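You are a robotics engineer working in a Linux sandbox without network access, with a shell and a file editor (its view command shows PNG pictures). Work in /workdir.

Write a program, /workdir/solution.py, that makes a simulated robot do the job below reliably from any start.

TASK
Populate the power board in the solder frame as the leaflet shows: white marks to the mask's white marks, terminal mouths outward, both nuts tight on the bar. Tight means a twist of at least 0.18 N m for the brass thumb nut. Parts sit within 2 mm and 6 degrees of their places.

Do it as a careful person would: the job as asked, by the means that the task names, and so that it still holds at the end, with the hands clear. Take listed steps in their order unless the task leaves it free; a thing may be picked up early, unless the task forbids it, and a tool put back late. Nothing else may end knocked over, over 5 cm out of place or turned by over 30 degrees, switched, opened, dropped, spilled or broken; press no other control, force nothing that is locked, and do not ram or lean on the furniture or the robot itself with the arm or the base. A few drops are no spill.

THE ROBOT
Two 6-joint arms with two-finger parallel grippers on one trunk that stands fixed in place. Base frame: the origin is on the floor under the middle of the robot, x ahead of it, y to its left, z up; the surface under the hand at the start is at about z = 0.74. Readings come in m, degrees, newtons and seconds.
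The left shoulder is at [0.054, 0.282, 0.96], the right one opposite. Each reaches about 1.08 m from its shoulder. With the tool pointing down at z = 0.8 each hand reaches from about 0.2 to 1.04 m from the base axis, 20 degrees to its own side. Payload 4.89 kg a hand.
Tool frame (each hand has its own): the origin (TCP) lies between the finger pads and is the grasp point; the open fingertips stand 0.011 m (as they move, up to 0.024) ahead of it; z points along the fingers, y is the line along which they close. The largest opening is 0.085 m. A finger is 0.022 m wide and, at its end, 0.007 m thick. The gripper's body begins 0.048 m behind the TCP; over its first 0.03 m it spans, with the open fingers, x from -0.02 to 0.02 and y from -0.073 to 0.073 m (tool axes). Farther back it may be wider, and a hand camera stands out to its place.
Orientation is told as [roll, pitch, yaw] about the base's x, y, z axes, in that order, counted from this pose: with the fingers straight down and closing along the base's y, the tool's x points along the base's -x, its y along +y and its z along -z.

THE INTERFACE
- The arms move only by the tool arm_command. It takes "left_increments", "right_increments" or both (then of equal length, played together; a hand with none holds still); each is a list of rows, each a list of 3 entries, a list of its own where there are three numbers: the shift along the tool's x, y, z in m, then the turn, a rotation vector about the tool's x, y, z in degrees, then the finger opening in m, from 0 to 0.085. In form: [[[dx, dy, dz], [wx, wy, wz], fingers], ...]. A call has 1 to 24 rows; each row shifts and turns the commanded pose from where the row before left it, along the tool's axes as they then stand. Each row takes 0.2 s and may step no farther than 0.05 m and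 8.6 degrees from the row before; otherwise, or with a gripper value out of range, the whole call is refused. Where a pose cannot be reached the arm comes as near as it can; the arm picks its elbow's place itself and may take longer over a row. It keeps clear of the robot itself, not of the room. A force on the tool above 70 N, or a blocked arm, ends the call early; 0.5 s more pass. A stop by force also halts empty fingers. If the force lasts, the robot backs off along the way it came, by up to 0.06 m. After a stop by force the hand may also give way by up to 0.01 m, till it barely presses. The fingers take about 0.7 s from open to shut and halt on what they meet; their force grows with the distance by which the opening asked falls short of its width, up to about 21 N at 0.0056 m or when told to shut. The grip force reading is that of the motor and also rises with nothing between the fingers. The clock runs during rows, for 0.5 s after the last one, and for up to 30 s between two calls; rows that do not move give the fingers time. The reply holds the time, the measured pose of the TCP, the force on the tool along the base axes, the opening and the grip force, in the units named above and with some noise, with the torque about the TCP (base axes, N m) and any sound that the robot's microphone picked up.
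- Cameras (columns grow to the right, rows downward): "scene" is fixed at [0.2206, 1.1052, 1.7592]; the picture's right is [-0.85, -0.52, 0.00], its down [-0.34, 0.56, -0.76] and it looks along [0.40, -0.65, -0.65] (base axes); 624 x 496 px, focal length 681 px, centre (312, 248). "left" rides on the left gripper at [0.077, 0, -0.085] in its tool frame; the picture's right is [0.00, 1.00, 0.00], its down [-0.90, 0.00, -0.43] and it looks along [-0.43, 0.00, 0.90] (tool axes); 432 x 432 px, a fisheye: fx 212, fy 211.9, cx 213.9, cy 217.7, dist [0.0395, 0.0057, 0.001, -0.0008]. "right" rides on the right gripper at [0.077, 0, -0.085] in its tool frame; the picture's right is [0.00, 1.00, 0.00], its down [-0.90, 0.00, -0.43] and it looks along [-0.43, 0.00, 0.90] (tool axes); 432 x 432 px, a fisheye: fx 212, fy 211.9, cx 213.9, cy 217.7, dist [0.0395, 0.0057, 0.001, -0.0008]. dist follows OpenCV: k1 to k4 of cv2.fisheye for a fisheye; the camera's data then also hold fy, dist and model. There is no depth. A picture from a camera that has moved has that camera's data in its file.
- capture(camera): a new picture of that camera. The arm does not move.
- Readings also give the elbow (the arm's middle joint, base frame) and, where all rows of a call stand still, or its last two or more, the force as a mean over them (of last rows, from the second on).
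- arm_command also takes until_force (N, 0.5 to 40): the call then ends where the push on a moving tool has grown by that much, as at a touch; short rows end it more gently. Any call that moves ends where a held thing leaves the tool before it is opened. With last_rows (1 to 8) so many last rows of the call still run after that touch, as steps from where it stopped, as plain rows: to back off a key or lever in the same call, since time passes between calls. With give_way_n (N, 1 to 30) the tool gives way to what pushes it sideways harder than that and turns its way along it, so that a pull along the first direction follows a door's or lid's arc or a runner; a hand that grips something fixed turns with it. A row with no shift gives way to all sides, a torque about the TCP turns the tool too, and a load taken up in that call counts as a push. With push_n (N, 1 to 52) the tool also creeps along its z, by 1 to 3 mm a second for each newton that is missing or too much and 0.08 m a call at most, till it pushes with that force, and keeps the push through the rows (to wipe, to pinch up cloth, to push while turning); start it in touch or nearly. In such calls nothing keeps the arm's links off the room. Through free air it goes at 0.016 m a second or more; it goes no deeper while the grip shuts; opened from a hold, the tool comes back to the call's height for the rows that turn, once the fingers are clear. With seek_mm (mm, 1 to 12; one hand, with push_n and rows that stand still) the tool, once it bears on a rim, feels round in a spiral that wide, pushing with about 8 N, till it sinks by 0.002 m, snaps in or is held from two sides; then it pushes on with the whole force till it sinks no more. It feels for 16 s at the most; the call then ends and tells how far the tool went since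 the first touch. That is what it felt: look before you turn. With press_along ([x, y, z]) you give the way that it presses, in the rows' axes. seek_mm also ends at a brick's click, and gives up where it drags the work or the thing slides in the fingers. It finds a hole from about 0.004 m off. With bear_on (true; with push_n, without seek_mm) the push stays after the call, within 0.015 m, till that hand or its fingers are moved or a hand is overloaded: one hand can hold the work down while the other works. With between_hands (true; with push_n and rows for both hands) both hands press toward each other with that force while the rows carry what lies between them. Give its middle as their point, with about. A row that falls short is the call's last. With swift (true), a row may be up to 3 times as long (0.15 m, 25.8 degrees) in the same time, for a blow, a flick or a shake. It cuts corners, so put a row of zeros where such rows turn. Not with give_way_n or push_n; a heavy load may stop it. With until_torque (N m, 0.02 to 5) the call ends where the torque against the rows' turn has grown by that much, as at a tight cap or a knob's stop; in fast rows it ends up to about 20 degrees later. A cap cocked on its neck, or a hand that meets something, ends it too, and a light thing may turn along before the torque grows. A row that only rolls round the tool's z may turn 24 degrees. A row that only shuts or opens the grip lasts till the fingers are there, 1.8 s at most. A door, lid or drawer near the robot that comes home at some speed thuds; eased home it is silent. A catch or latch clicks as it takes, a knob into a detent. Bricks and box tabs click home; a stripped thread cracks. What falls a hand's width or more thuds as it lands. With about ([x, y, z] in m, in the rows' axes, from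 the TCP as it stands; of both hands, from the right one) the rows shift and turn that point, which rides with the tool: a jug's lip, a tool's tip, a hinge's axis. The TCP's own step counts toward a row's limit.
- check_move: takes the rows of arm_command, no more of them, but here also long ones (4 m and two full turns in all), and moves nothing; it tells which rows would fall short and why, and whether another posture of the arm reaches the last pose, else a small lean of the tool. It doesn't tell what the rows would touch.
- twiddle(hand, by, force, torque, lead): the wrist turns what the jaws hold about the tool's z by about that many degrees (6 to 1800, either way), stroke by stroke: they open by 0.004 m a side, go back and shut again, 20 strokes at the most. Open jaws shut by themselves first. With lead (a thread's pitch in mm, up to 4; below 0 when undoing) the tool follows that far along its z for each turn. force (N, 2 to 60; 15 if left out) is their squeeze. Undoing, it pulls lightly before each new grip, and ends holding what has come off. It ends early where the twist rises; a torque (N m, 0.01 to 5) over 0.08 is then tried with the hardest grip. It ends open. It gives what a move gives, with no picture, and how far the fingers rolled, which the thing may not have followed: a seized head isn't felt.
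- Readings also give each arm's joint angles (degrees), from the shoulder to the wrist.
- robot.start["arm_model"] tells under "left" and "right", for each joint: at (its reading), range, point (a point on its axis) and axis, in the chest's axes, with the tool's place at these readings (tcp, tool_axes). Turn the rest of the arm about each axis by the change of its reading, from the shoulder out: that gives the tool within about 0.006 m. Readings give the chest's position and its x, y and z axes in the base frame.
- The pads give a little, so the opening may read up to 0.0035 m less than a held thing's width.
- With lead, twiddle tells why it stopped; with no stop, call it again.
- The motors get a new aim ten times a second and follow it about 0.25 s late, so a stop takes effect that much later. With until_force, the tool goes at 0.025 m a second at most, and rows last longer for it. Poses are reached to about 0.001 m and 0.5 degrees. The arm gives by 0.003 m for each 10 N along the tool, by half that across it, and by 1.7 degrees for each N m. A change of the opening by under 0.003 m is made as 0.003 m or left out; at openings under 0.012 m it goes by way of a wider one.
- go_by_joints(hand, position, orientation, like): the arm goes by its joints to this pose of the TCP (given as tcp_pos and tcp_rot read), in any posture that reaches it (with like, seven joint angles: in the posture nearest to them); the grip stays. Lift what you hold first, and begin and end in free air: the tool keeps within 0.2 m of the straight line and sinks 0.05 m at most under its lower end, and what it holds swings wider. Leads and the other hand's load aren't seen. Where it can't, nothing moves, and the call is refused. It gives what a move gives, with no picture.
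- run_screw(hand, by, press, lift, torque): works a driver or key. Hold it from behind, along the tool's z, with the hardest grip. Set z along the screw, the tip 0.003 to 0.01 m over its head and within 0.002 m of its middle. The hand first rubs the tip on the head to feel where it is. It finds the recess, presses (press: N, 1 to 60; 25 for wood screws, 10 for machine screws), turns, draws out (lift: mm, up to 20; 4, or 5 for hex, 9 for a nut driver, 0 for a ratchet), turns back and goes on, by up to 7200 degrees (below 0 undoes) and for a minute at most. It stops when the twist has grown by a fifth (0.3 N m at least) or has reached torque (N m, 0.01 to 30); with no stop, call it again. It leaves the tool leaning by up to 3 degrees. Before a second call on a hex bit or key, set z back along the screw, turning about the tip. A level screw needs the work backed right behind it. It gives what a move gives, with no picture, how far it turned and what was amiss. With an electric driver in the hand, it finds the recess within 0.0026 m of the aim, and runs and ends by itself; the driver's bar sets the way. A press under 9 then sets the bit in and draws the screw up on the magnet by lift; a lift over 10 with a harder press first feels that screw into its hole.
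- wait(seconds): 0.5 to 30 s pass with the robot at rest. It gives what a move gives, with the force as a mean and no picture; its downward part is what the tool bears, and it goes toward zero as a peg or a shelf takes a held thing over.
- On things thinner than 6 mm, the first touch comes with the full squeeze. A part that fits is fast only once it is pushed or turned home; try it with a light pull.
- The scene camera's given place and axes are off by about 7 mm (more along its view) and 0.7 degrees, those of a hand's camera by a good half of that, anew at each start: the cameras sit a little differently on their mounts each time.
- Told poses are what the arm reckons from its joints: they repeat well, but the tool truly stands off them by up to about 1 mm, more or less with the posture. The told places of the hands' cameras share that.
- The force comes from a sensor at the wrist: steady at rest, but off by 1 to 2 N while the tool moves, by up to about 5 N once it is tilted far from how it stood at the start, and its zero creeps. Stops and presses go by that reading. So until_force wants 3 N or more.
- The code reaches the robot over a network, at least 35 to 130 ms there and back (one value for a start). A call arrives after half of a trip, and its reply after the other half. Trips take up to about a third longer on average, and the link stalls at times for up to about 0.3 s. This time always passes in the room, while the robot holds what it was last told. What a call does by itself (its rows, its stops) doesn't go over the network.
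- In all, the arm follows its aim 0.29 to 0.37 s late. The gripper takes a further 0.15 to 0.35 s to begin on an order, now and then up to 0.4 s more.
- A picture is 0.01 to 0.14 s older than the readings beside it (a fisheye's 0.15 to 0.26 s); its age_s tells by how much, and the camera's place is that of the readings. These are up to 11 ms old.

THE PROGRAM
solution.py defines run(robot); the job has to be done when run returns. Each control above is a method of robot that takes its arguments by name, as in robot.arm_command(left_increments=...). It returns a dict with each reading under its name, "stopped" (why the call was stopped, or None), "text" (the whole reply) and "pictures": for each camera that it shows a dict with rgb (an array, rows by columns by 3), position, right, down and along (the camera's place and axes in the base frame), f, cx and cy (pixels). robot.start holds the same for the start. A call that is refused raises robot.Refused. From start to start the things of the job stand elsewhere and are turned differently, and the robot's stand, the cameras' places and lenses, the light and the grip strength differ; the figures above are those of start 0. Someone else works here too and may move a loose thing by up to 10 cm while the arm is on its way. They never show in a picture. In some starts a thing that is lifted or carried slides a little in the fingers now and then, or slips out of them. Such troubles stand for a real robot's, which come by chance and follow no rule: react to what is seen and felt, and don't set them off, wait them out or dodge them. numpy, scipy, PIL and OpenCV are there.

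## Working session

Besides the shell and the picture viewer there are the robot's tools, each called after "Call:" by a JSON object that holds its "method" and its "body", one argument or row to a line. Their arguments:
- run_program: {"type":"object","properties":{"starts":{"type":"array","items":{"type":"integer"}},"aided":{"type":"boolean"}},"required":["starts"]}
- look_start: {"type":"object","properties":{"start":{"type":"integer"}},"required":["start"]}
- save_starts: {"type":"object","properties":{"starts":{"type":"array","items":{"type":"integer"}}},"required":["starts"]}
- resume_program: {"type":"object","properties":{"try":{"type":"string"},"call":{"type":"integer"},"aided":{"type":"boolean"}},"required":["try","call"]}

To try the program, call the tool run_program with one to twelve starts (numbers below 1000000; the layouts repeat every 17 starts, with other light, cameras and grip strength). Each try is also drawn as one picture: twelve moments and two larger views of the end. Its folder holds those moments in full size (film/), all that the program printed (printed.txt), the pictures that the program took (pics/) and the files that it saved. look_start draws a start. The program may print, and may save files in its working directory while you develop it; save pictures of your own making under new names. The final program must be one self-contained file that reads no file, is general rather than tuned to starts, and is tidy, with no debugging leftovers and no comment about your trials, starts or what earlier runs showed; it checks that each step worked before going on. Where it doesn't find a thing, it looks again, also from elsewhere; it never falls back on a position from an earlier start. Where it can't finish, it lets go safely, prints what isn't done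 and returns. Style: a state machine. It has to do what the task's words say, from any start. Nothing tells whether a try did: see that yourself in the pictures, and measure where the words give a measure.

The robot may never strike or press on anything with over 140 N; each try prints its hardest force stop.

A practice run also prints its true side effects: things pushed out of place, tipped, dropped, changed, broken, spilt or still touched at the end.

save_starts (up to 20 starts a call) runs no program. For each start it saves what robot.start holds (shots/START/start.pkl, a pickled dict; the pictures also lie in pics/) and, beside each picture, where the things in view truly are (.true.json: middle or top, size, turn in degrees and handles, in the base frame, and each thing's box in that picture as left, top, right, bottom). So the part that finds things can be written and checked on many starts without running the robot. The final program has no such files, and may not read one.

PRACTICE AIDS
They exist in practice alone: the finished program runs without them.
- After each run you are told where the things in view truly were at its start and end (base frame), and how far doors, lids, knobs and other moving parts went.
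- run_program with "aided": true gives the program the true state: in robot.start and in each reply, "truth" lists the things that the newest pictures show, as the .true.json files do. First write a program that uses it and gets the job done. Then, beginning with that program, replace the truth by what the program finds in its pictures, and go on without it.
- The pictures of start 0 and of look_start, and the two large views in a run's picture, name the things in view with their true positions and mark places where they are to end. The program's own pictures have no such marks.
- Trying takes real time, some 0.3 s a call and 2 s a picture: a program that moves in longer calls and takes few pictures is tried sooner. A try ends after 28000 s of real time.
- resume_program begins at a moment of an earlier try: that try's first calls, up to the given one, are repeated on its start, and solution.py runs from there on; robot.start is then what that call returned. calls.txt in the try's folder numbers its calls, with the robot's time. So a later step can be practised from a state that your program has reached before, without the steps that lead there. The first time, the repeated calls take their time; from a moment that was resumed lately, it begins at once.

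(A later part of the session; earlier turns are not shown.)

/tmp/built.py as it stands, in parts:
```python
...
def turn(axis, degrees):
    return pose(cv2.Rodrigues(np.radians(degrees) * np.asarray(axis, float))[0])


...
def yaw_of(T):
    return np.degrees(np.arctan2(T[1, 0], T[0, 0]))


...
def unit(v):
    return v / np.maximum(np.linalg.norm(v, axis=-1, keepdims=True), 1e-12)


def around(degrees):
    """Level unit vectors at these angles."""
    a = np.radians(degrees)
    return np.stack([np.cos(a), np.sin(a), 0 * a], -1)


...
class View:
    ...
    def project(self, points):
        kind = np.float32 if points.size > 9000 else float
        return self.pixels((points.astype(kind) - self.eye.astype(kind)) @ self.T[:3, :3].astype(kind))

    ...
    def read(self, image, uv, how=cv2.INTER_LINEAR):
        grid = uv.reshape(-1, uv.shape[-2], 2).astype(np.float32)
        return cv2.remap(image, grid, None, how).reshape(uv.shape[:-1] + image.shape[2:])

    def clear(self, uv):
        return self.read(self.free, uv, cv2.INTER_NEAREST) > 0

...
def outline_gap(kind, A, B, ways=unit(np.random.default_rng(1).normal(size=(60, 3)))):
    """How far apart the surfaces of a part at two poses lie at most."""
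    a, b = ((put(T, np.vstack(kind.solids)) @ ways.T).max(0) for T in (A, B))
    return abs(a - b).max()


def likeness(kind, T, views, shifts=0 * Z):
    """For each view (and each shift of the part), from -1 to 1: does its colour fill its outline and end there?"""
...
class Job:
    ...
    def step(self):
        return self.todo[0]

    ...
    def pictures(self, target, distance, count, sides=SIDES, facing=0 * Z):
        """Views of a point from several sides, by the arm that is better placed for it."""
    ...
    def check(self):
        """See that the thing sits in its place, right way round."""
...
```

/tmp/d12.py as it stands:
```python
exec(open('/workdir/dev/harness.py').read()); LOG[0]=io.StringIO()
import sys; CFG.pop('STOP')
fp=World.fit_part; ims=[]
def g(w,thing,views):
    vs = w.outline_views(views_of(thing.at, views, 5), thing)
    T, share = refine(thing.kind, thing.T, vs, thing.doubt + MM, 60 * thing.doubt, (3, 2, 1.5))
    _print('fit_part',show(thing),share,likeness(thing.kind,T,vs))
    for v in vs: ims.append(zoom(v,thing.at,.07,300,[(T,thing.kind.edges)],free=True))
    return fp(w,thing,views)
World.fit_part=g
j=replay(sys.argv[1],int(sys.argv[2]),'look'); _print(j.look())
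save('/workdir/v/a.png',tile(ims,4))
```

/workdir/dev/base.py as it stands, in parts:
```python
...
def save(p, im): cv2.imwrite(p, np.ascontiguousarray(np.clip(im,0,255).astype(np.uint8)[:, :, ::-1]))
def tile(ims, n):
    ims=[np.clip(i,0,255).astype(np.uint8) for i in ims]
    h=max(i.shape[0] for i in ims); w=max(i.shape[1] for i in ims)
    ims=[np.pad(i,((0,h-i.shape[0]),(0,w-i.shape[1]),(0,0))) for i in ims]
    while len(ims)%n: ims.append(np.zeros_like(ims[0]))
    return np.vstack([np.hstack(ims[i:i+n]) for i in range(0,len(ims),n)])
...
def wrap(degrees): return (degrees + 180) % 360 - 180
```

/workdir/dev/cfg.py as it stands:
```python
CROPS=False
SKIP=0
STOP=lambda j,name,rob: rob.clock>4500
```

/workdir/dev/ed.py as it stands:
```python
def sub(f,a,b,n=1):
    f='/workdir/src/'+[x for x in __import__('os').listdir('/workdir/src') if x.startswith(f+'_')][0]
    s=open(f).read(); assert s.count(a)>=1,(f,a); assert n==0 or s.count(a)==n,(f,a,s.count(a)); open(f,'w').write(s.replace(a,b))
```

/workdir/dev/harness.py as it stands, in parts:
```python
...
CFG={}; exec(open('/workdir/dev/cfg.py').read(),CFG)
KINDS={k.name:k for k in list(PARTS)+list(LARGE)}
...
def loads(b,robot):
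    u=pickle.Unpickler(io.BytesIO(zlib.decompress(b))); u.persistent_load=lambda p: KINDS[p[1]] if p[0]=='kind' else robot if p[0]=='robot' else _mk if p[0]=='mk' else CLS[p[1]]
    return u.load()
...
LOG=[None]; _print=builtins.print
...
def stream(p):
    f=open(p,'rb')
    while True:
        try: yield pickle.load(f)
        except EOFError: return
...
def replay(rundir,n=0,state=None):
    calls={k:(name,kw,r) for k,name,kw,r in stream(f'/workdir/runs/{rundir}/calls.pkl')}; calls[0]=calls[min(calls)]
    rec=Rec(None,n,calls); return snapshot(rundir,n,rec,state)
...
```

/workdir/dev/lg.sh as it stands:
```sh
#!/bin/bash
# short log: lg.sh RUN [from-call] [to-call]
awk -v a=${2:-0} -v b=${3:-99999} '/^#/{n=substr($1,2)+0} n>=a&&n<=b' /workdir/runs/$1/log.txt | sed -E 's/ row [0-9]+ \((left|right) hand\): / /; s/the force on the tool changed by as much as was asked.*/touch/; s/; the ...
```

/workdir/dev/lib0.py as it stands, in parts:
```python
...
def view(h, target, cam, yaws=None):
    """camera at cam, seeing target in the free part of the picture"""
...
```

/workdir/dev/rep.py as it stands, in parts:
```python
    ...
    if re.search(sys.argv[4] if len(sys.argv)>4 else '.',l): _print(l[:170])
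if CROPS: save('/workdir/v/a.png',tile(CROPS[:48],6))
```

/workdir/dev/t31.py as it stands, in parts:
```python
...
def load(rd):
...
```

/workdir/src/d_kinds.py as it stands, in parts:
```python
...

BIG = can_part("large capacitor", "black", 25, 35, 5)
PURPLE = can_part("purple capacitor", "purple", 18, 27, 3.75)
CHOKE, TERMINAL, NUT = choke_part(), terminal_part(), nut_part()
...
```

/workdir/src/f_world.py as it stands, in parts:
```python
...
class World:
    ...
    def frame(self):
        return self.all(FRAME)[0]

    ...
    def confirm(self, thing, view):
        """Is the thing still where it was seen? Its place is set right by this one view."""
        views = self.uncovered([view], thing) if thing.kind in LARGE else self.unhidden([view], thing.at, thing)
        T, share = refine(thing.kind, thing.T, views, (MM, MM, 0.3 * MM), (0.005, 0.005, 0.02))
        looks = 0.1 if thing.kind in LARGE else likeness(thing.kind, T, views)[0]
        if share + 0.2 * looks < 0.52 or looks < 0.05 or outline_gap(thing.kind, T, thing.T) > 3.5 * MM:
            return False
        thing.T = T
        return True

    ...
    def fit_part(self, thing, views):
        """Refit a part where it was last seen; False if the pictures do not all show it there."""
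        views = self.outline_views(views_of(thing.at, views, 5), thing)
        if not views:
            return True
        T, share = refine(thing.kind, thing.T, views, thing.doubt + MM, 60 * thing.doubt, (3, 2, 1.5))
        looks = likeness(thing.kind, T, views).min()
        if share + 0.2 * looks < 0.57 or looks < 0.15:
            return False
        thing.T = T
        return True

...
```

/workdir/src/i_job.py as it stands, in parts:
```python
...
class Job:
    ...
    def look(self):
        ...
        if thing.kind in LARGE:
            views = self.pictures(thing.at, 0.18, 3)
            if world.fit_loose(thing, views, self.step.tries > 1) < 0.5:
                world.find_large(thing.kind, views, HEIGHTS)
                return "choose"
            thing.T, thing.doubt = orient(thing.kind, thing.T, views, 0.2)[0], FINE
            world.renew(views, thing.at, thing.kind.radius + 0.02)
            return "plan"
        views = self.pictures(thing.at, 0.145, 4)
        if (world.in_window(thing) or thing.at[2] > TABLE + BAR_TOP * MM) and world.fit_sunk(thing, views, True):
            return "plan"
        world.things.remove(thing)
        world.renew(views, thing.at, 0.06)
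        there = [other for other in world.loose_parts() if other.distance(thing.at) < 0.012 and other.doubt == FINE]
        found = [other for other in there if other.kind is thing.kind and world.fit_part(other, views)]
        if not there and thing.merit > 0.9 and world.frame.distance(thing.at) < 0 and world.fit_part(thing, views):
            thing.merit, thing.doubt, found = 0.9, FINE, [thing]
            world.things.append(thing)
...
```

```bash
cd /workdir && grep -n "def pictures" -A32 src/i_job.py; grep -n "def viewpoints\|def views_for\|def gazes" -A45 src/*.py | head -80; grep -n "def check" -A60 src/i_job.py; cat /tmp/y0.py; cat /tmp/y2.txt | awk '{printf "%s:%s:%s ", $1,$2,$5}'
```

```text
75:    def pictures(self, target, distance, count, sides=SIDES, facing=0 * Z):
76-        """Views of a point from several sides, by the arm that is better placed for it."""
77-        offers = [(*choose_gazes(self.world, side, target, distance, count, facing), self.arms[side]) for side in sides]
78-        tools, _, arm = max(offers, key=lambda offer: offer[1] + 0.5 * (offer[2] is self.arm))
79-        if not tools:
80-            raise Setback("the place cannot be seen from near")
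81-        arm.partner.park()
82-        arm.opening, views = WIDEST, []
83-        for T in tools[::-1] if posture(arm.side, arm.T)["roll"] > 0 else tools:
84-            arm.travel(T, LOW)
85-            views.append(arm.look())
86-        self.arm = self.arm if self.arm.held else arm
87-        return views
88-
89-    def overview(self, shifted=0.0):
90-        views = []
91-        for arm, columns in zip(self.arms.values(), ((0.4, 0.62, 0.18), (-0.26, -0.48, -0.04))):
92-            self.use(arm).opening = WIDEST
93-            for x, tilt, row in ((0.73, 0, columns), (1.0, 12, sorted(columns, key=abs))):
94-                for y in row:
95-                    arm.travel(within_reach(arm.side, gaze(np.array([x, y + shifted, TABLE]), 0, tilt, 0.27), 0.01))
96-                    views.append(arm.look())
97-        return views
98-
99-    # ---- finding out where things are
100-
101-    def calibrate(self):
102-        """Find the frame, and on it how each camera truly sits on its hand."""
103-        self.surveys += 1
104-        if self.surveys > MOST_SURVEYS / 2:
105-            return "finish"
106-        views = self.overview(0.03 * (self.surveys - 1))
107-        self.world.map_table(views)
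479:    def check(self):
480-        """See that the thing sits in its place, right way round."""
481-        world, thing, kind = self.world, self.thing, self.thing.kind
482-        marked = (world.frame.T @ self.goal)[:3, :3] @ (-X if kind.borders else -Y if kind is TERMINAL else 0 * Z)
483-        for close in (True,) if marked.any() else (False, True):
484-            views = self.pictures(thing.at + 0.004 * Z, 0.135, 3, facing=marked) if close else [self.arm.look()]
485-            off = world.misplacement(thing, self.goal, views)
486-            limit = 20 if kind is NUT else 2.8 if kind.borders and self.misses < 3 else 4.5
487-            room = (4.5 if kind is BAR else 2.6 if kind in LARGE else 1.8) * MM
488-            if off and off[0] < room and off[1] < limit and (close or thing.sureness > 0.3):
489-                thing.seat, thing.doubt = self.goal, SEATED
490-                world.move_frame(world.frame.T)
491-                print(f"Step {self.step.stage}: the {kind.name} is in its place.")
492-                self.step.thing = thing
493-                self.done.append(self.todo.pop(0))
494-                self.review_due |= bool(self.todo) and self.step.kind is BAR
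495-                return "choose"
496-        self.misses += 1
497-        if off and kind.borders and off[0] < 1.8 * MM and off[1] < 30 and self.misses < 6:
498-            return "straighten"
499-        return "look_again"
500-
501-    def review(self):
502-        """After a mishap, and before the bar goes on: see that no part has been knocked out of its window."""
503-        world, self.review_due = self.world, False
504-        covers = world.all(BAR) + world.loose_parts()
505-        steps = [step for step in self.done if step.kind in PARTS and step.kind is not NUT
506-                 and not any(overlap(cover, step.thing.T, step.kind, 0.004) for cover in covers)]
507-        views = self.pictures(world.frame.at, 0.17, 4) if steps else []
508-        if steps and not self.find_frame_in(views):
509-            return "survey"
510-        for step in steps[::-1]:
511-            thing = step.thing
512-            for close in (False, True):
513-                off = world.misplacement(thing, thing.seat, self.pictures(thing.at, 0.135, 3) if close else views)
514-                world.move_frame(world.frame.T)
515-                if off and off[0] < 3 * MM:
516-                    break
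517-            else:
518-                print(f"Step {step.stage}: the {step.kind.name} has left its place.")
519-                thing.seat, thing.doubt, step.tries = None, ROUGH, 0
520-                self.done.remove(step)
521-                self.todo.insert(0, step)
522-        return "choose"
523-
524-    def straighten(self):
525-        """Take a round part again where it was let go, and turn it in its window until mark meets mark."""
526-        world, thing = self.world, self.thing
527-        arm, tool = self.use(self.release[0]), world.frame.T @ self.release[1]
528-        arm.opening = float(arm.width + 4 * MM)
529-        arm.travel(arm.lifted(raised(tool, 0.03)))
530-        arm.feel(tool)
531-        if arm.shut(thing, arm.width, hardest=True):
532-            axis, yaw = shift(thing.at), yaw_of(world.frame.T @ self.goal @ inv(thing.T))
533-            arm.follow([axis @ turn(Z, yaw * k / 4) @ inv(axis) @ arm.aim for k in (1, 2, 3, 4)], still=2)
534-        arm.let_go()
535-        arm.rise()
536-        return "check"
537-
538-    def put_aside(self):
539-        """Put the thing down on a free spot."""
exec(open('/workdir/dev/harness.py').read()); LOG[0]=io.StringIO()
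import sys,re; CFG.pop('STOP')
END={'045_start117':(-87,[(.918,.132,4),(.92,.095,3),(.881,.012,93),(.883,-.026,1)]),
'045_start119':(-90,[(.938,.181,0),(.938,.144,0),(.895,.063,93),(.895,.025,0)]),
'045_start123':(-90,[(.937,.192,0),(.937,.229,0),(.894,.112,88),(.894,.074,-1)]),
'045_start127':(-90,[(.888,.093,0),(.887,.13,-1),(.844,-.027,2),(.845,.011,90)]),
'045_start129':(-90,[(.937,.169,0),(.937,.132,-1),(.894,.052,90),(.893,.014,0)]),
'045_start130':(86,[(.845,.108,178),(.848,.145,177),(.897,.223,-94),(.899,.261,169)]),
'045_start131':(-90,[(.879,.142,2),(.879,.105,1),(.836,.024,88),(.836,-.014,2)]),
'045_start133':(-77,[(.888,.16,11),(.897,.124,13),(.873,.035,103),(.881,-.002,14)])}
out=[]
for rd in sys.argv[2:]:
    try: S=list(stream(f'/workdir/runs/{rd}/snaps.pkl'))
    except Exception as e: continue
    idx=[]
    for i,(k,s,b) in enumerate(S[:-1]):
        if s=='check':
            try: j=loads(b,None)
            except Exception as e: break
            if j.thing.kind.borders: idx.append((i,k,S[i+1][0],S[i+1][1],j))
    if not idx: continue
    C={k:(name,kw,r) for k,name,kw,r in stream(f'/workdir/runs/{rd}/calls.pkl') if any(a<=k<=b for _,a,b,_,_ in idx)}
    for i,a,b,nxt,j in idx:
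        views=[]; truth=None
        for k in range(a+1,b+1):
            name,kw,r=C[k]
            if name=='arm_command':
                for arm in j.arms.values():
                    if arm.side+'_increments' in kw: arm.note(r)
            else:
                rr=dict(r,pictures={c:dict(p,rgb=cv2.imdecode(p['rgb'],1)) for c,p in r['pictures'].items()})
                arm=j.arms[kw['camera']]; arm.robot=type('R',(),dict(capture=staticmethod(lambda camera,rr=rr: rr)))()
                views.append(arm.look()); truth=r.get('truth') or truth
        if len(views)<3: continue
        views=views[-3:]; g=j.world.frame.T@j.goal
        if truth:
            t=min(truth,key=lambda t:np.linalg.norm(np.array(t['centre'])[:2]-g[:2,3])); yaw=t['yaw']
            if t['tilt']>5 or 'capacitor' not in t['name']: continue
        elif rd in END and nxt=='choose': yaw=min(END[rd][1],key=lambda e:np.hypot(e[0]-g[0,3],e[1]-g[1,3]))[2]
        elif rd=='045_start130' and a in (721,735,749): yaw={721:170.2,735:177.1,749:172.0}[a]
        else: continue
        for arm in j.arms.values(): arm.robot=None
        off=j.world.misplacement(j.thing,j.goal,views)
        if not off or abs(wrap(yaw-yaw_of(j.thing.T)))>30: continue
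        vs=j.world.unhidden(views,j.thing.at,j.thing)
        for v in vs: v.arm=None
        out.append((rd,a,j.thing.kind.name,j.thing.T,vs,yaw))
        _print(rd,a,j.thing.kind.name[:5],'err %.1f'%wrap(yaw_of(j.thing.T)-yaw),flush=True)
        pickle.dump(dumps(out[-1]),open(sys.argv[1],'ab'))
034_start12:169:-1.0 034_start12:217:-0.1 034_start12:388:1.4 034_start12:432:-2.0 034_start12:444:-0.1 034_start13:180:-0.5 034_start13:225:-1.5 034_start13:406:-0.5 034_start13:418:-0.6 034_start13:460:-1.4 034_start14:177:1.0 034_start14:189:1.1 034_start14:231:1.2 034_start14:421:0.1 034_start14:435:1.8 034_start14:501:2.0 034_start15:216:-1.0 034_start15:228:0.7 034_start15:318:0.6 034_start15:541:-0.8 034_start15:555:1.0 034_start15:603:0.2 034_start16:229:-1.5 034_start16:270:-0.8 034_start16:446:-0.8 034_start16:494:0.2 034_start16:506:0.2 034_start9:205:-0.4 034_start9:258:-0.2 034_start9:270:0.3 034_start9:494:-1.3 034_start9:547:1.3 035_start18:215:0.4 035_start18:227:-0.9 035_start18:297:-1.8 035_start18:309:-1.1 035_start18:565:-0.7 035_start18:631:-1.2 035_start19:213:-1.1 035_start19:225:-1.3 035_start19:270:-1.1 035_start19:282:-1.0 035_start19:539:0.9 035_start19:551:0.9 035_start22:216:-0.3 035_start22:258:0.8 035_start23:194:-0.4 035_start23:206:-0.6 035_start23:359:-0.6 035_start23:373:-15.6 035_start23:387:0.3 035_start23:401:-1.3 035_start23:657:-1.9 035_start23:705:0.6 035_start23:720:-0.4 035_start25:739:0.0 035_start25:751:1.9 035_start25:763:0.9 035_start25:833:-1.1 035_start25:845:-0.8 035_start27:261:-0.2 035_start27:332:-1.5 035_start27:344:0.8 035_start27:582:0.6 035_start27:597:0.2 035_start27:726:0.1 035_start27:738:-0.8 
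```

```bash
cd /workdir && cat > /tmp/e20.py <<'EOF'
exec(open('/workdir/dev/ed.py').read())
sub('f', '''        looks = likeness(thing.kind, T, views).min()
        if share + 0.2 * looks < 0.57 or looks < 0.15:''', '''        looks = np.sort(likeness(thing.kind, T, views))[int(share > 0.75 and len(views) > 3)]
        if share + 0.2 * looks < 0.57 or looks < 0.15:''')
sub('f', '''"""Refit a part where it was last seen; False if the pictures do not all show it there."""''',
 '''"""Refit a part where it was last seen; False unless the pictures show it there (glare may spoil one)."""''')
sub('f', '''        if share + 0.2 * looks < 0.52 or looks < 0.05 or outline_gap(thing.kind, T, thing.T) > 3.5 * MM:
            return False''', '''        if (share + 0.2 * looks < 0.52 or looks < 0.05 and share < 0.75
                or outline_gap(thing.kind, T, thing.T) > 3.5 * MM):
            return False''')
sub('i', '''        views = self.pictures(thing.at, 0.145, 4)
''', '''        views = self.pictures(thing.at, 0.145, 4, facing=0.25 * (self.step.tries > 2) * around(137.0 * self.step.tries))
''')
EOF
cat dev/ed.py; python3 /tmp/e20.py; grep -n "def choose_gazes" -A40 src/*.py; python3 /tmp/d12.py 045_start127 718
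```

```text
def sub(f,a,b,n=1):
    f='/workdir/src/'+[x for x in __import__('os').listdir('/workdir/src') if x.startswith(f+'_')][0]
    s=open(f).read(); assert s.count(a)>=1,(f,a); assert n==0 or s.count(a)==n,(f,a,s.count(a)); open(f,'w').write(s.replace(a,b))
src/h_grips.py:481:def choose_gazes(world, side, target, distance, count, facing=0 * Z):
src/h_grips.py-482-    """Tool poses that show a point from well spread sides, in the order of the wrist's roll; and their worth."""
src/h_grips.py-483-    choices = np.array(list(product(range(-180, 180, 20), (-25, -10, 5, 20, 32, 44), distance * np.array([1, 1.2, 1.5]),
src/h_grips.py-484-                                    (-0.75, 0, 0.75))))
src/h_grips.py-485-    tools = np.array([gaze(target, *choice) for choice in choices])
src/h_grips.py-486-    points, rays = gripper_points(WIDEST, 0.0)[::3], unit(tools[:, :3, :3] @ LENS + tools[:, :3, 3] - target)
src/h_grips.py-487-    value = (ease(side, tools) - abs(np.degrees(np.arccos(rays[:, 2])) - 38) / 45
src/h_grips.py-488-             - 1.2 * (choices[:, 2] / distance - 1) - 0.4 * abs(choices[:, 3]))
src/h_grips.py-489-    low = (tools[:, 2, :3] @ points.T).min(1) + tools[:, 2, 3]
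src/h_grips.py-490-    value[(low < LOW) | (world.leaflet_room(put_each(tools, points)).min(1) < 0.012)] = NO_WAY
src/h_grips.py-491-    tops = world.heights([thing for thing in world.things if thing.kind in LARGE or thing.distance(target) > 0])
src/h_grips.py-492-    sights = (target + block((-0.007, 0.007), (-0.007, 0.007), [0])[:, None, None]
src/h_grips.py-493-              + rays[:, None] * np.arange(0.012, 0.08, 0.004)[:, None])
src/h_grips.py-494-    value += 3 * rays @ facing - 2 * (tops[chart_cells(sights)] > sights[..., 2] - TABLE).any(2).mean(0)
src/h_grips.py-495-    chosen, spread, worth = [], np.ones(len(tools)), 0.0
src/h_grips.py-496-    while len(chosen) < count and value.max() > NO_WAY / 2:
src/h_grips.py-497-        chosen.append(np.argmax(value + 2.2 * spread))
src/h_grips.py-498-        worth += 3 + value[chosen[-1]] + 2.2 * spread[chosen[-1]]
src/h_grips.py-499-        spread = np.minimum(spread, np.linalg.norm(rays - rays[chosen[-1]], axis=1) * (count / 3.3))
src/h_grips.py-500-        value[chosen[-1]] = NO_WAY
src/h_grips.py-501-    return sorted(tools[chosen], key=lambda T: posture(side, T)["roll"]), worth
fit_part nut@[621. 400. 750.] z[-0.  0.  1.] x[1.   0.03 0.  ] m1.75 s1.0 0.9243697478991597 [0.126 0.95  0.946 0.948]
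plan
```

```bash
cd /workdir && cat > /tmp/y3.py <<'EOF'
exec(open('/workdir/dev/harness.py').read()); LOG[0]=io.StringIO()
import sys
D=[loads(b,None) for p in ('/tmp/ys1.pkl','/tmp/ys2.pkl') for b in stream(p)]
ims=[]
for rd,call,kn,T,views,yaw in D:
    e=wrap(yaw_of(T)-yaw)
    if abs(e)<3.0: continue
    kind=KINDS[kn]; r=kind.radius
    Tt=T@turn(Z,-e)
    for v in views:
        g=np.stack(np.meshgrid(np.linspace(-1.3,1.3,200),np.linspace(1.3,-1.3,200)),-1)*r
        P=np.dstack([g,np.full((200,200),kind.top)])
        im=np.clip(v.read(v.rgb,v.project(put(Tt,P)),cv2.INTER_CUBIC),0,255).astype(np.uint8).copy()
        x=int(100-0.58/1.3*100); im[::6,x]=(255,0,0)
        cv2.putText(im,'%s %d %.1f'%(rd[-3:],call,e),(2,12),0,.4,(0,255,0))
        ims.append(im)
save('/workdir/v/a.png',tile(ims,6))
EOF
python3 /tmp/y3.py
```

```text
(no output)
```

View /workdir/v/a.png

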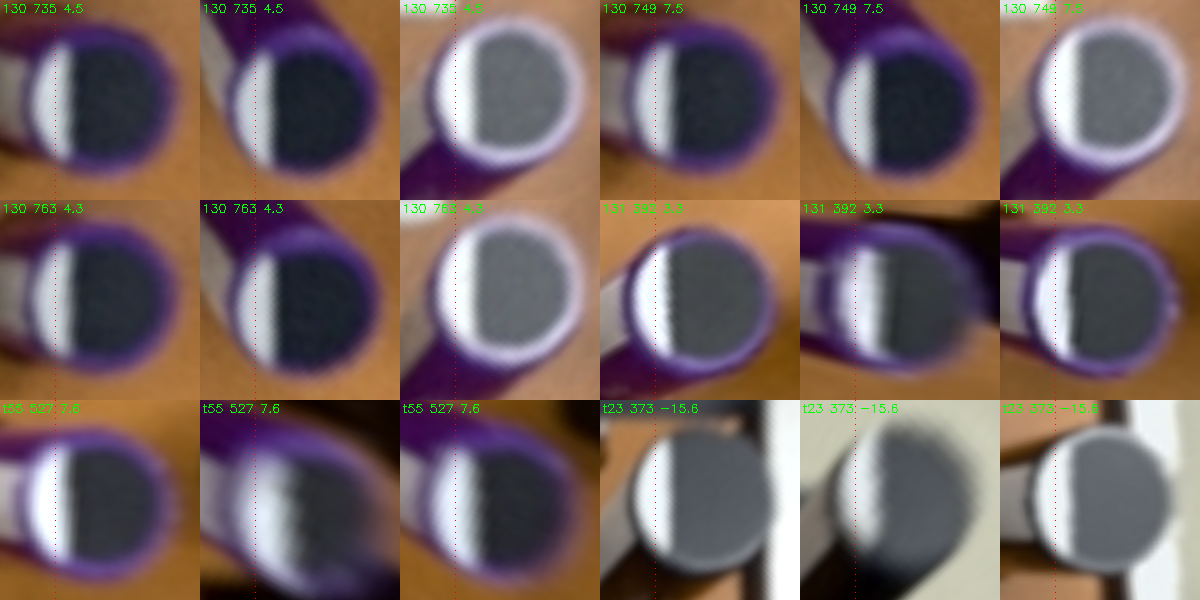

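```bash
cd /workdir && cat > /tmp/y4.py <<'EOF'
exec(open('/workdir/dev/harness.py').read()); LOG[0]=io.StringIO()
import sys
D=[loads(b,None) for p in ('/tmp/ys1.pkl','/tmp/ys2.pkl') for b in stream(p)]
def chord(kind,T,view,span=0.6):
    xs,ys=np.linspace(-0.8,0.1,46),np.linspace(-span,span,25)
    P=np.stack([*np.meshgrid(xs*kind.radius,ys*kind.radius),np.full((25,46),kind.top)],-1)
    uv=view.project(put(T,P))
    light=view.read(view.map("light"),uv,cv2.INTER_CUBIC)
    fall=cv2.GaussianBlur(light,(0,0),sigmaX=1.5,sigmaY=0.5); fall=np.maximum(fall[:,:-1]-fall[:,1:],0)
    w=np.maximum(fall-0.4*fall.max(1,keepdims=True),0)+1e-9
    at=(w*(xs[1:]+xs[:-1])/2).sum(1)/w.sum(1)
    ok=view.clear(uv).all(1)&(fall.sum(1)>30)
    if ok.sum()<15: return None
    p=np.polyfit(ys[ok],at[ok],1); res=np.std(at[ok]-np.polyval(p,ys[ok]))
    return -np.degrees(np.arctan(p[0])),p[1],res,np.median(fall.max(1)),ok.sum(), unit(view.eye-T[:3,3])@T[:3,2]
R=[]
for rd,call,kn,T,views,yaw in D:
    e=wrap(yaw_of(T)-yaw); kind=KINDS[kn]
    cs=[chord(kind,T,v) for v in views]
    R.append((rd,call,kn,e,cs))
    if abs(e)>2.2 or any(c is None or abs(e+c[0])>3 for c in cs):
        _print(rd,call,kn[:3],'%.1f'%e,*['| -' if c is None else '| %.1f x%.2f r%.3f g%.0f n%d f%.2f'%(e+c[0],*c[1:]) for c in cs])
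pickle.dump(R,open('/tmp/yr.pkl','wb'))
for kn in ('large capacitor','purple capacitor'):
    A=np.array([[e+c[0],*c[1:]] for _,_,k,e,cs in R for c in cs if c and k==kn])
    _print(kn,len(A),A.mean(0).round(3),A.std(0).round(3))
    old=np.array([e for _,_,k,e,cs in R if k==kn]); new=np.array([e+np.median([c[0] for c in cs if c]or[0]) for _,_,k,e,cs in R if k==kn])
    _print('old',old.mean(),old.std(),np.sort(abs(old))[-6:].round(1),'new',new.mean(),new.std(),np.sort(abs(new))[-6:].round(1))
EOF
python3 /tmp/y4.py
```

```text
045_start129 499 pur 0.7 | 3.1 x-0.42 r0.017 g12 n25 f0.48 | 2.4 x-0.35 r0.010 g11 n25 f0.49 | 0.8 x-0.47 r0.007 g22 n25 f0.79
045_start130 368 lar 2.1 | 4.6 x-0.42 r0.004 g17 n25 f0.79 | 4.7 x-0.38 r0.003 g18 n24 f0.65 | 4.7 x-0.46 r0.003 g23 n25 f0.81
045_start130 721 pur -0.6 | -0.8 x-0.40 r0.009 g15 n25 f0.92 | -1.2 x-0.36 r0.010 g17 n25 f0.80 | 3.7 x-0.32 r0.026 g15 n24 f0.80
045_start130 735 pur 4.5 | 0.2 x-0.41 r0.009 g15 n25 f0.92 | -0.3 x-0.38 r0.005 g17 n25 f0.80 | 3.6 x-0.33 r0.033 g15 n25 f0.79
045_start130 749 pur 7.5 | -0.3 x-0.39 r0.009 g16 n25 f0.92 | 0.5 x-0.37 r0.010 g17 n25 f0.81 | 3.9 x-0.29 r0.041 g15 n25 f0.79
045_start130 763 pur 4.3 | -0.3 x-0.39 r0.010 g15 n25 f0.93 | 0.2 x-0.34 r0.004 g17 n25 f0.81 | 4.1 x-0.32 r0.033 g16 n25 f0.79
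045_start131 392 pur 3.3 | 2.5 x-0.42 r0.007 g23 n25 f0.82 | 0.6 x-0.29 r0.011 g13 n25 f0.52 | 0.6 x-0.40 r0.008 g22 n25 f0.82
045_start131 450 pur -0.0 | -0.2 x-0.37 r0.006 g26 n25 f0.82 | -3.2 x-0.10 r0.008 g13 n25 f0.53 | -1.0 x-0.35 r0.009 g27 n25 f0.83
041_start51 270 lar -2.7 | -0.8 x-0.43 r0.003 g24 n25 f0.80 | 0.2 x-0.30 r0.013 g11 n25 f0.49 | -0.7 x-0.39 r0.003 g22 n25 f0.80
041_start53 177 lar -0.2 | 3.2 x-0.28 r0.012 g18 n25 f0.52 | 0.6 x-0.39 r0.008 g29 n25 f0.81 | 0.9 x-0.31 r0.011 g17 n25 f0.51
041_start53 517 pur -1.3 | 1.1 x-0.13 r0.018 g16 n25 f0.49 | 0.2 x-0.29 r0.009 g24 n25 f0.80 | -4.0 x-0.10 r0.026 g14 n25 f0.50
041_start53 529 pur -1.2 | 1.1 x-0.10 r0.016 g16 n25 f0.49 | -0.7 x-0.30 r0.009 g25 n25 f0.80 | -3.6 x-0.09 r0.025 g16 n25 f0.50
041_start55 256 lar -0.6 | -1.0 x-0.40 r0.003 g23 n25 f0.79 | -4.9 x-0.22 r0.013 g10 n25 f0.49 | -1.3 x-0.40 r0.005 g25 n25 f0.81
041_start55 527 pur 7.6 | 2.2 x-0.44 r0.009 g16 n25 f0.79 | 3.2 x-0.18 r0.017 g9 n25 f0.47 | 1.9 x-0.35 r0.006 g13 n25 f0.63
041_start55 633 pur -2.3 | -1.3 x-0.38 r0.007 g18 n25 f0.80 | -3.7 x-0.05 r0.006 g9 n25 f0.48 | -1.6 x-0.34 r0.003 g18 n25 f0.79
041_start56 175 lar -1.4 | -3.9 x-0.25 r0.019 g14 n25 f0.50 | -1.0 x-0.41 r0.009 g28 n25 f0.81 | -1.9 x-0.27 r0.010 g16 n25 f0.51
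041_start58 227 lar -1.4 | -0.1 x-0.43 r0.006 g37 n25 f0.80 | -0.6 x-0.44 r0.008 g40 n25 f0.82 | -5.2 x-0.28 r0.008 g25 n25 f0.52
041_start58 272 lar -1.3 | -0.8 x-0.45 r0.002 g36 n25 f0.81 | -2.0 x-0.39 r0.006 g40 n25 f0.82 | -4.6 x-0.21 r0.021 g24 n25 f0.53
041_start58 539 pur -2.4 | -2.9 x-0.11 r0.030 g11 n25 f0.46 | -1.2 x-0.40 r0.006 g16 n25 f0.78 | -2.9 x-0.02 r0.012 g9 n25 f0.48
041_start62 726 pur -2.5 | -2.8 x-0.37 r0.018 g10 n25 f0.50 | -1.2 x-0.42 r0.007 g18 n25 f0.80 | -0.6 x-0.44 r0.009 g18 n25 f0.80
041_start62 812 pur 1.3 | 3.2 x-0.32 r0.038 g17 n25 f0.79 | -0.9 x-0.41 r0.003 g16 n25 f0.80 | -0.8 x-0.40 r0.007 g14 n25 f0.92
034_start12 432 pur -2.0 | -1.1 x-0.44 r0.005 g20 n25 f0.80 | -3.0 x-0.39 r0.012 g11 n25 f0.50 | -0.5 x-0.45 r0.005 g25 n25 f0.80
034_start14 421 pur 0.1 | -4.1 x-0.29 r0.035 g16 n25 f0.49 | -1.5 x-0.31 r0.026 g19 n25 f0.50 | -2.0 x-0.45 r0.009 g30 n25 f0.80
034_start14 435 pur 1.8 | 4.5 x-0.28 r0.013 g15 n25 f0.48 | 0.8 x-0.33 r0.014 g18 n25 f0.49 | 0.8 x-0.43 r0.010 g29 n25 f0.79
034_start14 501 pur 2.0 | -0.1 x-0.26 r0.021 g19 n25 f0.47 | 0.4 x-0.35 r0.011 g34 n25 f0.78 | 3.1 x-0.29 r0.026 g19 n25 f0.48
034_start15 318 lar 0.6 | 0.7 x-0.41 r0.004 g28 n25 f0.81 | 5.5 x-0.27 r0.010 g15 n25 f0.51 | 0.7 x-0.43 r0.004 g28 n25 f0.82
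034_start15 541 pur -0.8 | -4.0 x-0.32 r0.012 g8 n25 f0.49 | -1.6 x-0.44 r0.012 g16 n25 f0.81 | -3.0 x-0.37 r0.021 g12 n25 f0.51
035_start18 565 pur -0.7 | -0.6 x-0.40 r0.009 g24 n25 f0.81 | -4.3 x-0.19 r0.025 g16 n25 f0.52 | -0.6 x-0.42 r0.012 g23 n25 f0.82
035_start19 225 lar -1.3 | -3.2 x-0.41 r0.017 g18 n25 f0.48 | -0.4 x-0.46 r0.010 g35 n25 f0.79 | -2.5 x-0.41 r0.015 g19 n25 f0.47
035_start22 258 lar 0.8 | 0.2 x-0.37 r0.011 g20 n25 f0.49 | 0.3 x-0.39 r0.009 g34 n25 f0.80 | 3.3 x-0.27 r0.017 g21 n25 f0.51
035_start23 373 lar -15.6 | -0.2 x-0.40 r0.004 g18 n25 f0.80 | 0.5 x-0.31 r0.015 g11 n25 f0.49 | -0.9 x-0.39 r0.017 g15 n25 f0.80
035_start23 657 pur -1.9 | -3.0 x-0.02 r0.012 g6 n25 f0.46 | -1.5 x-0.24 r0.014 g13 n25 f0.77 | -0.1 x-0.33 r0.007 g16 n25 f0.77
035_start27 344 lar 0.8 | 0.4 x-0.44 r0.005 g36 n25 f0.80 | 3.8 x-0.33 r0.012 g16 n25 f0.49 | 0.7 x-0.43 r0.006 g33 n25 f0.80
035_start27 597 pur 0.2 | -4.9 x-0.42 r0.015 g9 n25 f0.46 | -4.4 x-0.47 r0.026 g11 n25 f0.48 | -0.1 x-0.59 r0.007 g21 n25 f0.79
035_start27 738 pur -0.8 | -3.1 x-0.20 r0.021 g14 n24 f0.49 | -2.1 x-0.10 r0.007 g13 n25 f0.49 | -0.4 x-0.38 r0.007 g23 n25 f0.79
large capacitor 213 [-0.069 -0.364  0.008 22.88  24.995  0.663] [1.445 0.072 0.005 7.953 0.068 0.147]
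old -0.5294065787485623 2.0261155749633795 [ 1.8  1.9  1.9  2.1  2.7 15.6] new -0.08913371896804681 1.0457056444515802 [2.  2.  2.  2.2 2.5 4.7]
purple capacitor 213 [-0.332 -0.341  0.013 16.535 24.991  0.667] [1.619 0.12  0.007 5.213 0.096 0.154]
old 0.13404332178763959 1.8671870933932462 [2.5 3.3 4.3 4.5 7.5 7.6] new -0.44511599539318875 1.139918064749641 [2.1 2.2 2.4 2.9 3.  4.4]
```

```bash
cd /workdir && sh dev/lg.sh 045_start130 330 400 | cut -c1-200; cat > /tmp/y5.py <<'EOF'
import pickle,numpy as np
R=pickle.load(open('/tmp/yr.pkl','rb'))
for floor in (0.003,0.005,0.008,0.012):
  for pw in (0,2,4,6):
    out=[]
    for rd,call,kn,e,cs in R:
        cs=[c for c in cs if c]
        w=np.array([c[5]**pw/(c[2]**2+floor**2) for c in cs]); v=np.array([c[0] for c in cs])
        out.append(e+w@v/w.sum())
    out=np.array(out); print(floor,pw,out.mean().round(2),out.std().round(2),np.sort(abs(out))[-7:].round(1))
EOF
python3 /tmp/y5.py
```

```text
#337 t765 CHECK big
 fit_large mask 3 0.66 [0. 0.1 0.3] yaw 0.01
 sits 3 0.8mm 10.0deg [1.1 0.9 9.9] [0.8 -0.3 0.3] s0.27
#345 t787 STRAIGHTEN big
 feel short -0.5
 shut True gap 25.1 width 25.0 F [-1.4 0.1 2.]
#352 t807 CHECK big
 fit_large mask 3 0.64 [-0.1 -0.1 0.6] yaw 0.04
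 sits 3 0.7mm 20.9deg [-0.1 0.2 -20.9] [0.6 -0.3 -0.6] s0.27
#361 t830 STRAIGHTEN big
 feel short -0.0
 shut True gap 25.1 width 25.0 F [-1.4 1.3 2.2]
#368 t850 CHECK big
 fit_large mask 3 0.64 [-0.3 0. 0.8] yaw 0.24
 sits 3 0.5mm 3.3deg [0.4 -0.6 3.2] [0.5 0.2 -0.6] s0.45
Step 4: the big is in its place.
#376 t871 LOOK film
 identify red [614. -204.] film@[613. -204. 746.] z[-0.78 -0.62 0.] x[-0.62 0.78 0.] m1.62 s1.0
 plan right tilt 5 w [27.] merit [1.17] spot None
#385 t892 PICK film
 confirm True [-2.2 0.7 -0.2]
 feel short -0.1
 shut True gap 27.7 width 27.0 F [0. -0.2 0.4]
 fit_grip right 1 share 1.00 move [-1.2 0. 0.1] [0.7 1.7 -0.7] gap 27.7
#393 t908 HAND_OVER film
 fit_grip right 2 share 1.00 move [-0. 0. -0.] [-0. -0.1 -0.] off [0. -1.6 1.3] gap 27.7
 feel short 0.3 3.5
 shut True gap 12.5 width 12.0 F [-0.2 0.8 0.2]
 fit_grip left 2 share 0.88 move [-1. 0. -0.9] [0. 1. -0.1] off [-0.8 1. -0.1] gap 12.5
0.003 0 -0.17 0.97 [1.8 1.8 2.  2.1 2.1 2.8 4.7]
0.003 2 -0.14 0.87 [1.7 1.7 1.7 2.1 2.1 2.3 4.7]
0.003 4 -0.13 0.84 [1.7 1.7 1.8 1.9 2.  2.1 4.7]
0.003 6 -0.12 0.83 [1.7 1.7 1.7 1.9 2.  2.1 4.7]
0.005 0 -0.18 0.98 [1.8 1.8 2.1 2.1 2.1 2.8 4.7]
0.005 2 -0.15 0.88 [1.6 1.7 1.7 2.1 2.1 2.3 4.7]
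0.005 4 -0.13 0.84 [1.6 1.7 1.8 1.9 2.  2.1 4.7]
0.005 6 -0.12 0.83 [1.7 1.7 1.7 1.9 2.  2.1 4.7]
0.008 0 -0.19 1.01 [1.8 1.9 2.1 2.1 2.2 2.8 4.7]
0.008 2 -0.15 0.89 [1.6 1.6 1.8 2.1 2.1 2.3 4.7]
0.008 4 -0.13 0.84 [1.6 1.6 1.8 1.9 2.  2.1 4.7]
0.008 6 -0.13 0.83 [1.6 1.6 1.7 1.9 2.  2.1 4.7]
0.012 0 -0.19 1.05 [2.  2.1 2.2 2.2 2.2 2.8 4.7]
0.012 2 -0.15 0.91 [1.6 1.6 1.8 2.1 2.2 2.3 4.7]
0.012 4 -0.13 0.85 [1.6 1.6 1.8 2.  2.  2.1 4.7]
0.012 6 -0.13 0.83 [1.5 1.6 1.7 1.9 2.  2.1 4.7]
```

```bash
cd /workdir && cat > /tmp/y6.py <<'EOF'
exec(open('/workdir/dev/harness.py').read()); LOG[0]=io.StringIO()
import sys; CFG.pop('STOP')
ims=[]; mp=World.misplacement
def g(w,thing,seat,views):
    r=mp(w,thing,seat,views); G=w.frame.T@seat; kind=thing.kind
    _print(r, 'est yaw',yaw_of(thing.T),'goal',yaw_of(G))
    for v in views:
        gr=np.stack(np.meshgrid(np.linspace(-1.6,1.6,200),np.linspace(1.6,-1.6,200)),-1)*kind.radius
        P=np.dstack([gr,np.full((200,200),kind.top)])
        im=np.clip(v.read(v.rgb,v.project(put(G,P)),cv2.INTER_CUBIC),0,255).astype(np.uint8).copy()
        im[::6,74]=(255,0,0); ims.append(im)
    return r
World.misplacement=g
for n in (274,337,352,368):
    j=replay('045_start130',n,'check'); j.check()
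save('/workdir/v/a.png',tile(ims,6))
EOF
python3 /tmp/y6.py; grep -n "REVIEW" -A24 runs/045_start130/log.txt | cut -c1-160 | head -60
```

```text
(np.float64(0.0006824610738196787), np.float64(0.6100854371535178)) est yaw 176.65837292538748 goal 176.6552216059583
(np.float64(0.0008444229389296617), np.float64(10.038093563211456)) est yaw -173.46139687423144 goal 176.59786553528065
(np.float64(0.0006566517255077341), np.float64(20.869416393529423)) est yaw 155.76494642086902 goal 176.63332444059165
(np.float64(0.0005112661637342425), np.float64(3.3157884170862353)) est yaw -179.9083188698065 goal 176.874688997513
109:#92 t223 REVIEW mask
110-#92 t223 CHOOSE mask
111-#92 t223 LOOK mask
112-    fit_large mask 3 0.71 [ 0.1  0.3 -0.1] yaw -0.06
113-    fit_leaning sits mask 0.69
114-    identify black [ 932. -486.] None
115-    identify grey [ 950. -490.] None
116-#98 t245 PLAN mask
117-    plan right tilt 1 w [20.] merit [1.5] spot [ 880.  -230.   740.7]
118-#98 t245 PICK mask
119-    confirm True [-0.2 -0.2  0. ]
120-    feel short -0.2
121-    shut True gap 19.8 width 20.0 F [-0.8  0.8  2.2]
122-    fit_grip right 1 share 0.75 move [-0.2  0.4 -0.1] [-0.1 -0.2  0.1] off [0. 0. 0.] gap 19.8
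123-#105 t268 CARRY mask
124-#105 t268 PUT_ASIDE mask
125-    fit_grip right 1 share 0.78 move [ 0. -0. -0.] [ 0.  0. -0.] off [0. 0. 0.] gap 19.8
126-    #109 right {'until_force': 3.0} F[-0.2, -0.2, -1.3] row 19 (right hand): the force on the tool changed by as much as was asked; the commanded pose now l
127-    feel short 2.7 3.0
128-#111 t282 LOOK_AGAIN mask
129-#111 t282 LOOK mask
130-    fit_large mask 3 0.64 [-0.8  0.1 -0.4] yaw -0.03
131-    fit_leaning sits mask 0.65
132-#117 t293 PLAN mask
133-    plan right tilt 30 w [20.] merit [1.5] spot None
--
172:#153 t374 REVIEW mask
173-#153 t374 CHOOSE choke
174-#153 t374 LOOK choke
175-    fit_large foam 4 0.76 [ 1.1 -0.3  0. ] yaw -0.08
176-    identify black [ 666. -252.] choke@[ 664. -255.  753.] z[-0.58 -0.81 -0.01] x[ 0.01  0.   -1.  ] m1.62 s9.0
177-#161 t393 PLAN choke
178-    plan right tilt 4 w [10.] merit [1.14] spot None
179-#161 t393 PICK choke
180-    confirm True [ 0.6  0.1 -0.1]
181-    feel short 0.1
182-    shut True gap 9.5 width 10.0 F [-0.4  0.   0.1]
183-    fit_grip right 1 share 0.84 move [-0.9 -0.   0.8] [0.  1.6 0. ] off [0. 0. 0.] gap 9.5
184-#170 t422 CARRY choke
185-#170 t422 HAND_OVER choke
186-    fit_grip right 2 share 0.48 move [-0.9  0.3  0.9] [-0.1  0.9 -0. ] off [ 0.3  0.4 -0.1] gap 9.5
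187-#177 t438 INSPECT choke
188-    fit_grip right 2 share 0.61 move [ 3.5 -0.1 -3.5] [0.5 1.  0. ] off [-0.1 -0.8 -0.2] gap 9.5
189-#185 t452 CARRY choke
190-#185 t452 HAND_OVER choke
191-    fit_grip right 2 share 0.76 move [0. 0. 0.] [0. 0. 0.] off [ 0.8 -0.2 -0.1] gap 9.5
192-    feel short 0.1 3.5
193-    shut True gap 9.1 width 10.0 F [-1.2 -0.2  0.7]
194-    fit_grip left 2 share 0.69 move [-0.3  0.  -0.6] [-0.7 -0.7 -0.1] off [-0.6  0.2  0.1] gap 9.1
195-#199 t473 CARRY choke
196-#199 t473 PUT_IN choke
--
692:#998 t2183 REVIEW relay
693-    fit_large mask 4 0.80 [0.4 0.4 0.7] yaw -0.07
694-    fit_large mask 4 0.78 [-0.   0.   0.7] yaw 0.01
695-    sits 4 0.6mm 0.9deg [ 0.6 -0.4 -0.5] [-0.3 -0.5 -0.5] s1.09
696-    fit_large mask 4 0.77 [-0.  -0.   0.7] yaw -0.00
697-    sits 4 0.7mm 1.9deg [-1.8 -0.8 -0.2] [ 0.2 -0.6 -0.2] s0.91
698-    fit_large mask 4 0.78 [0.  0.  0.7] yaw 0.00
699-    sits 4 0.4mm 179.7deg [ 11.  179.4  -1. ] [ 0.2 -0.4  0.4] s0.22
```

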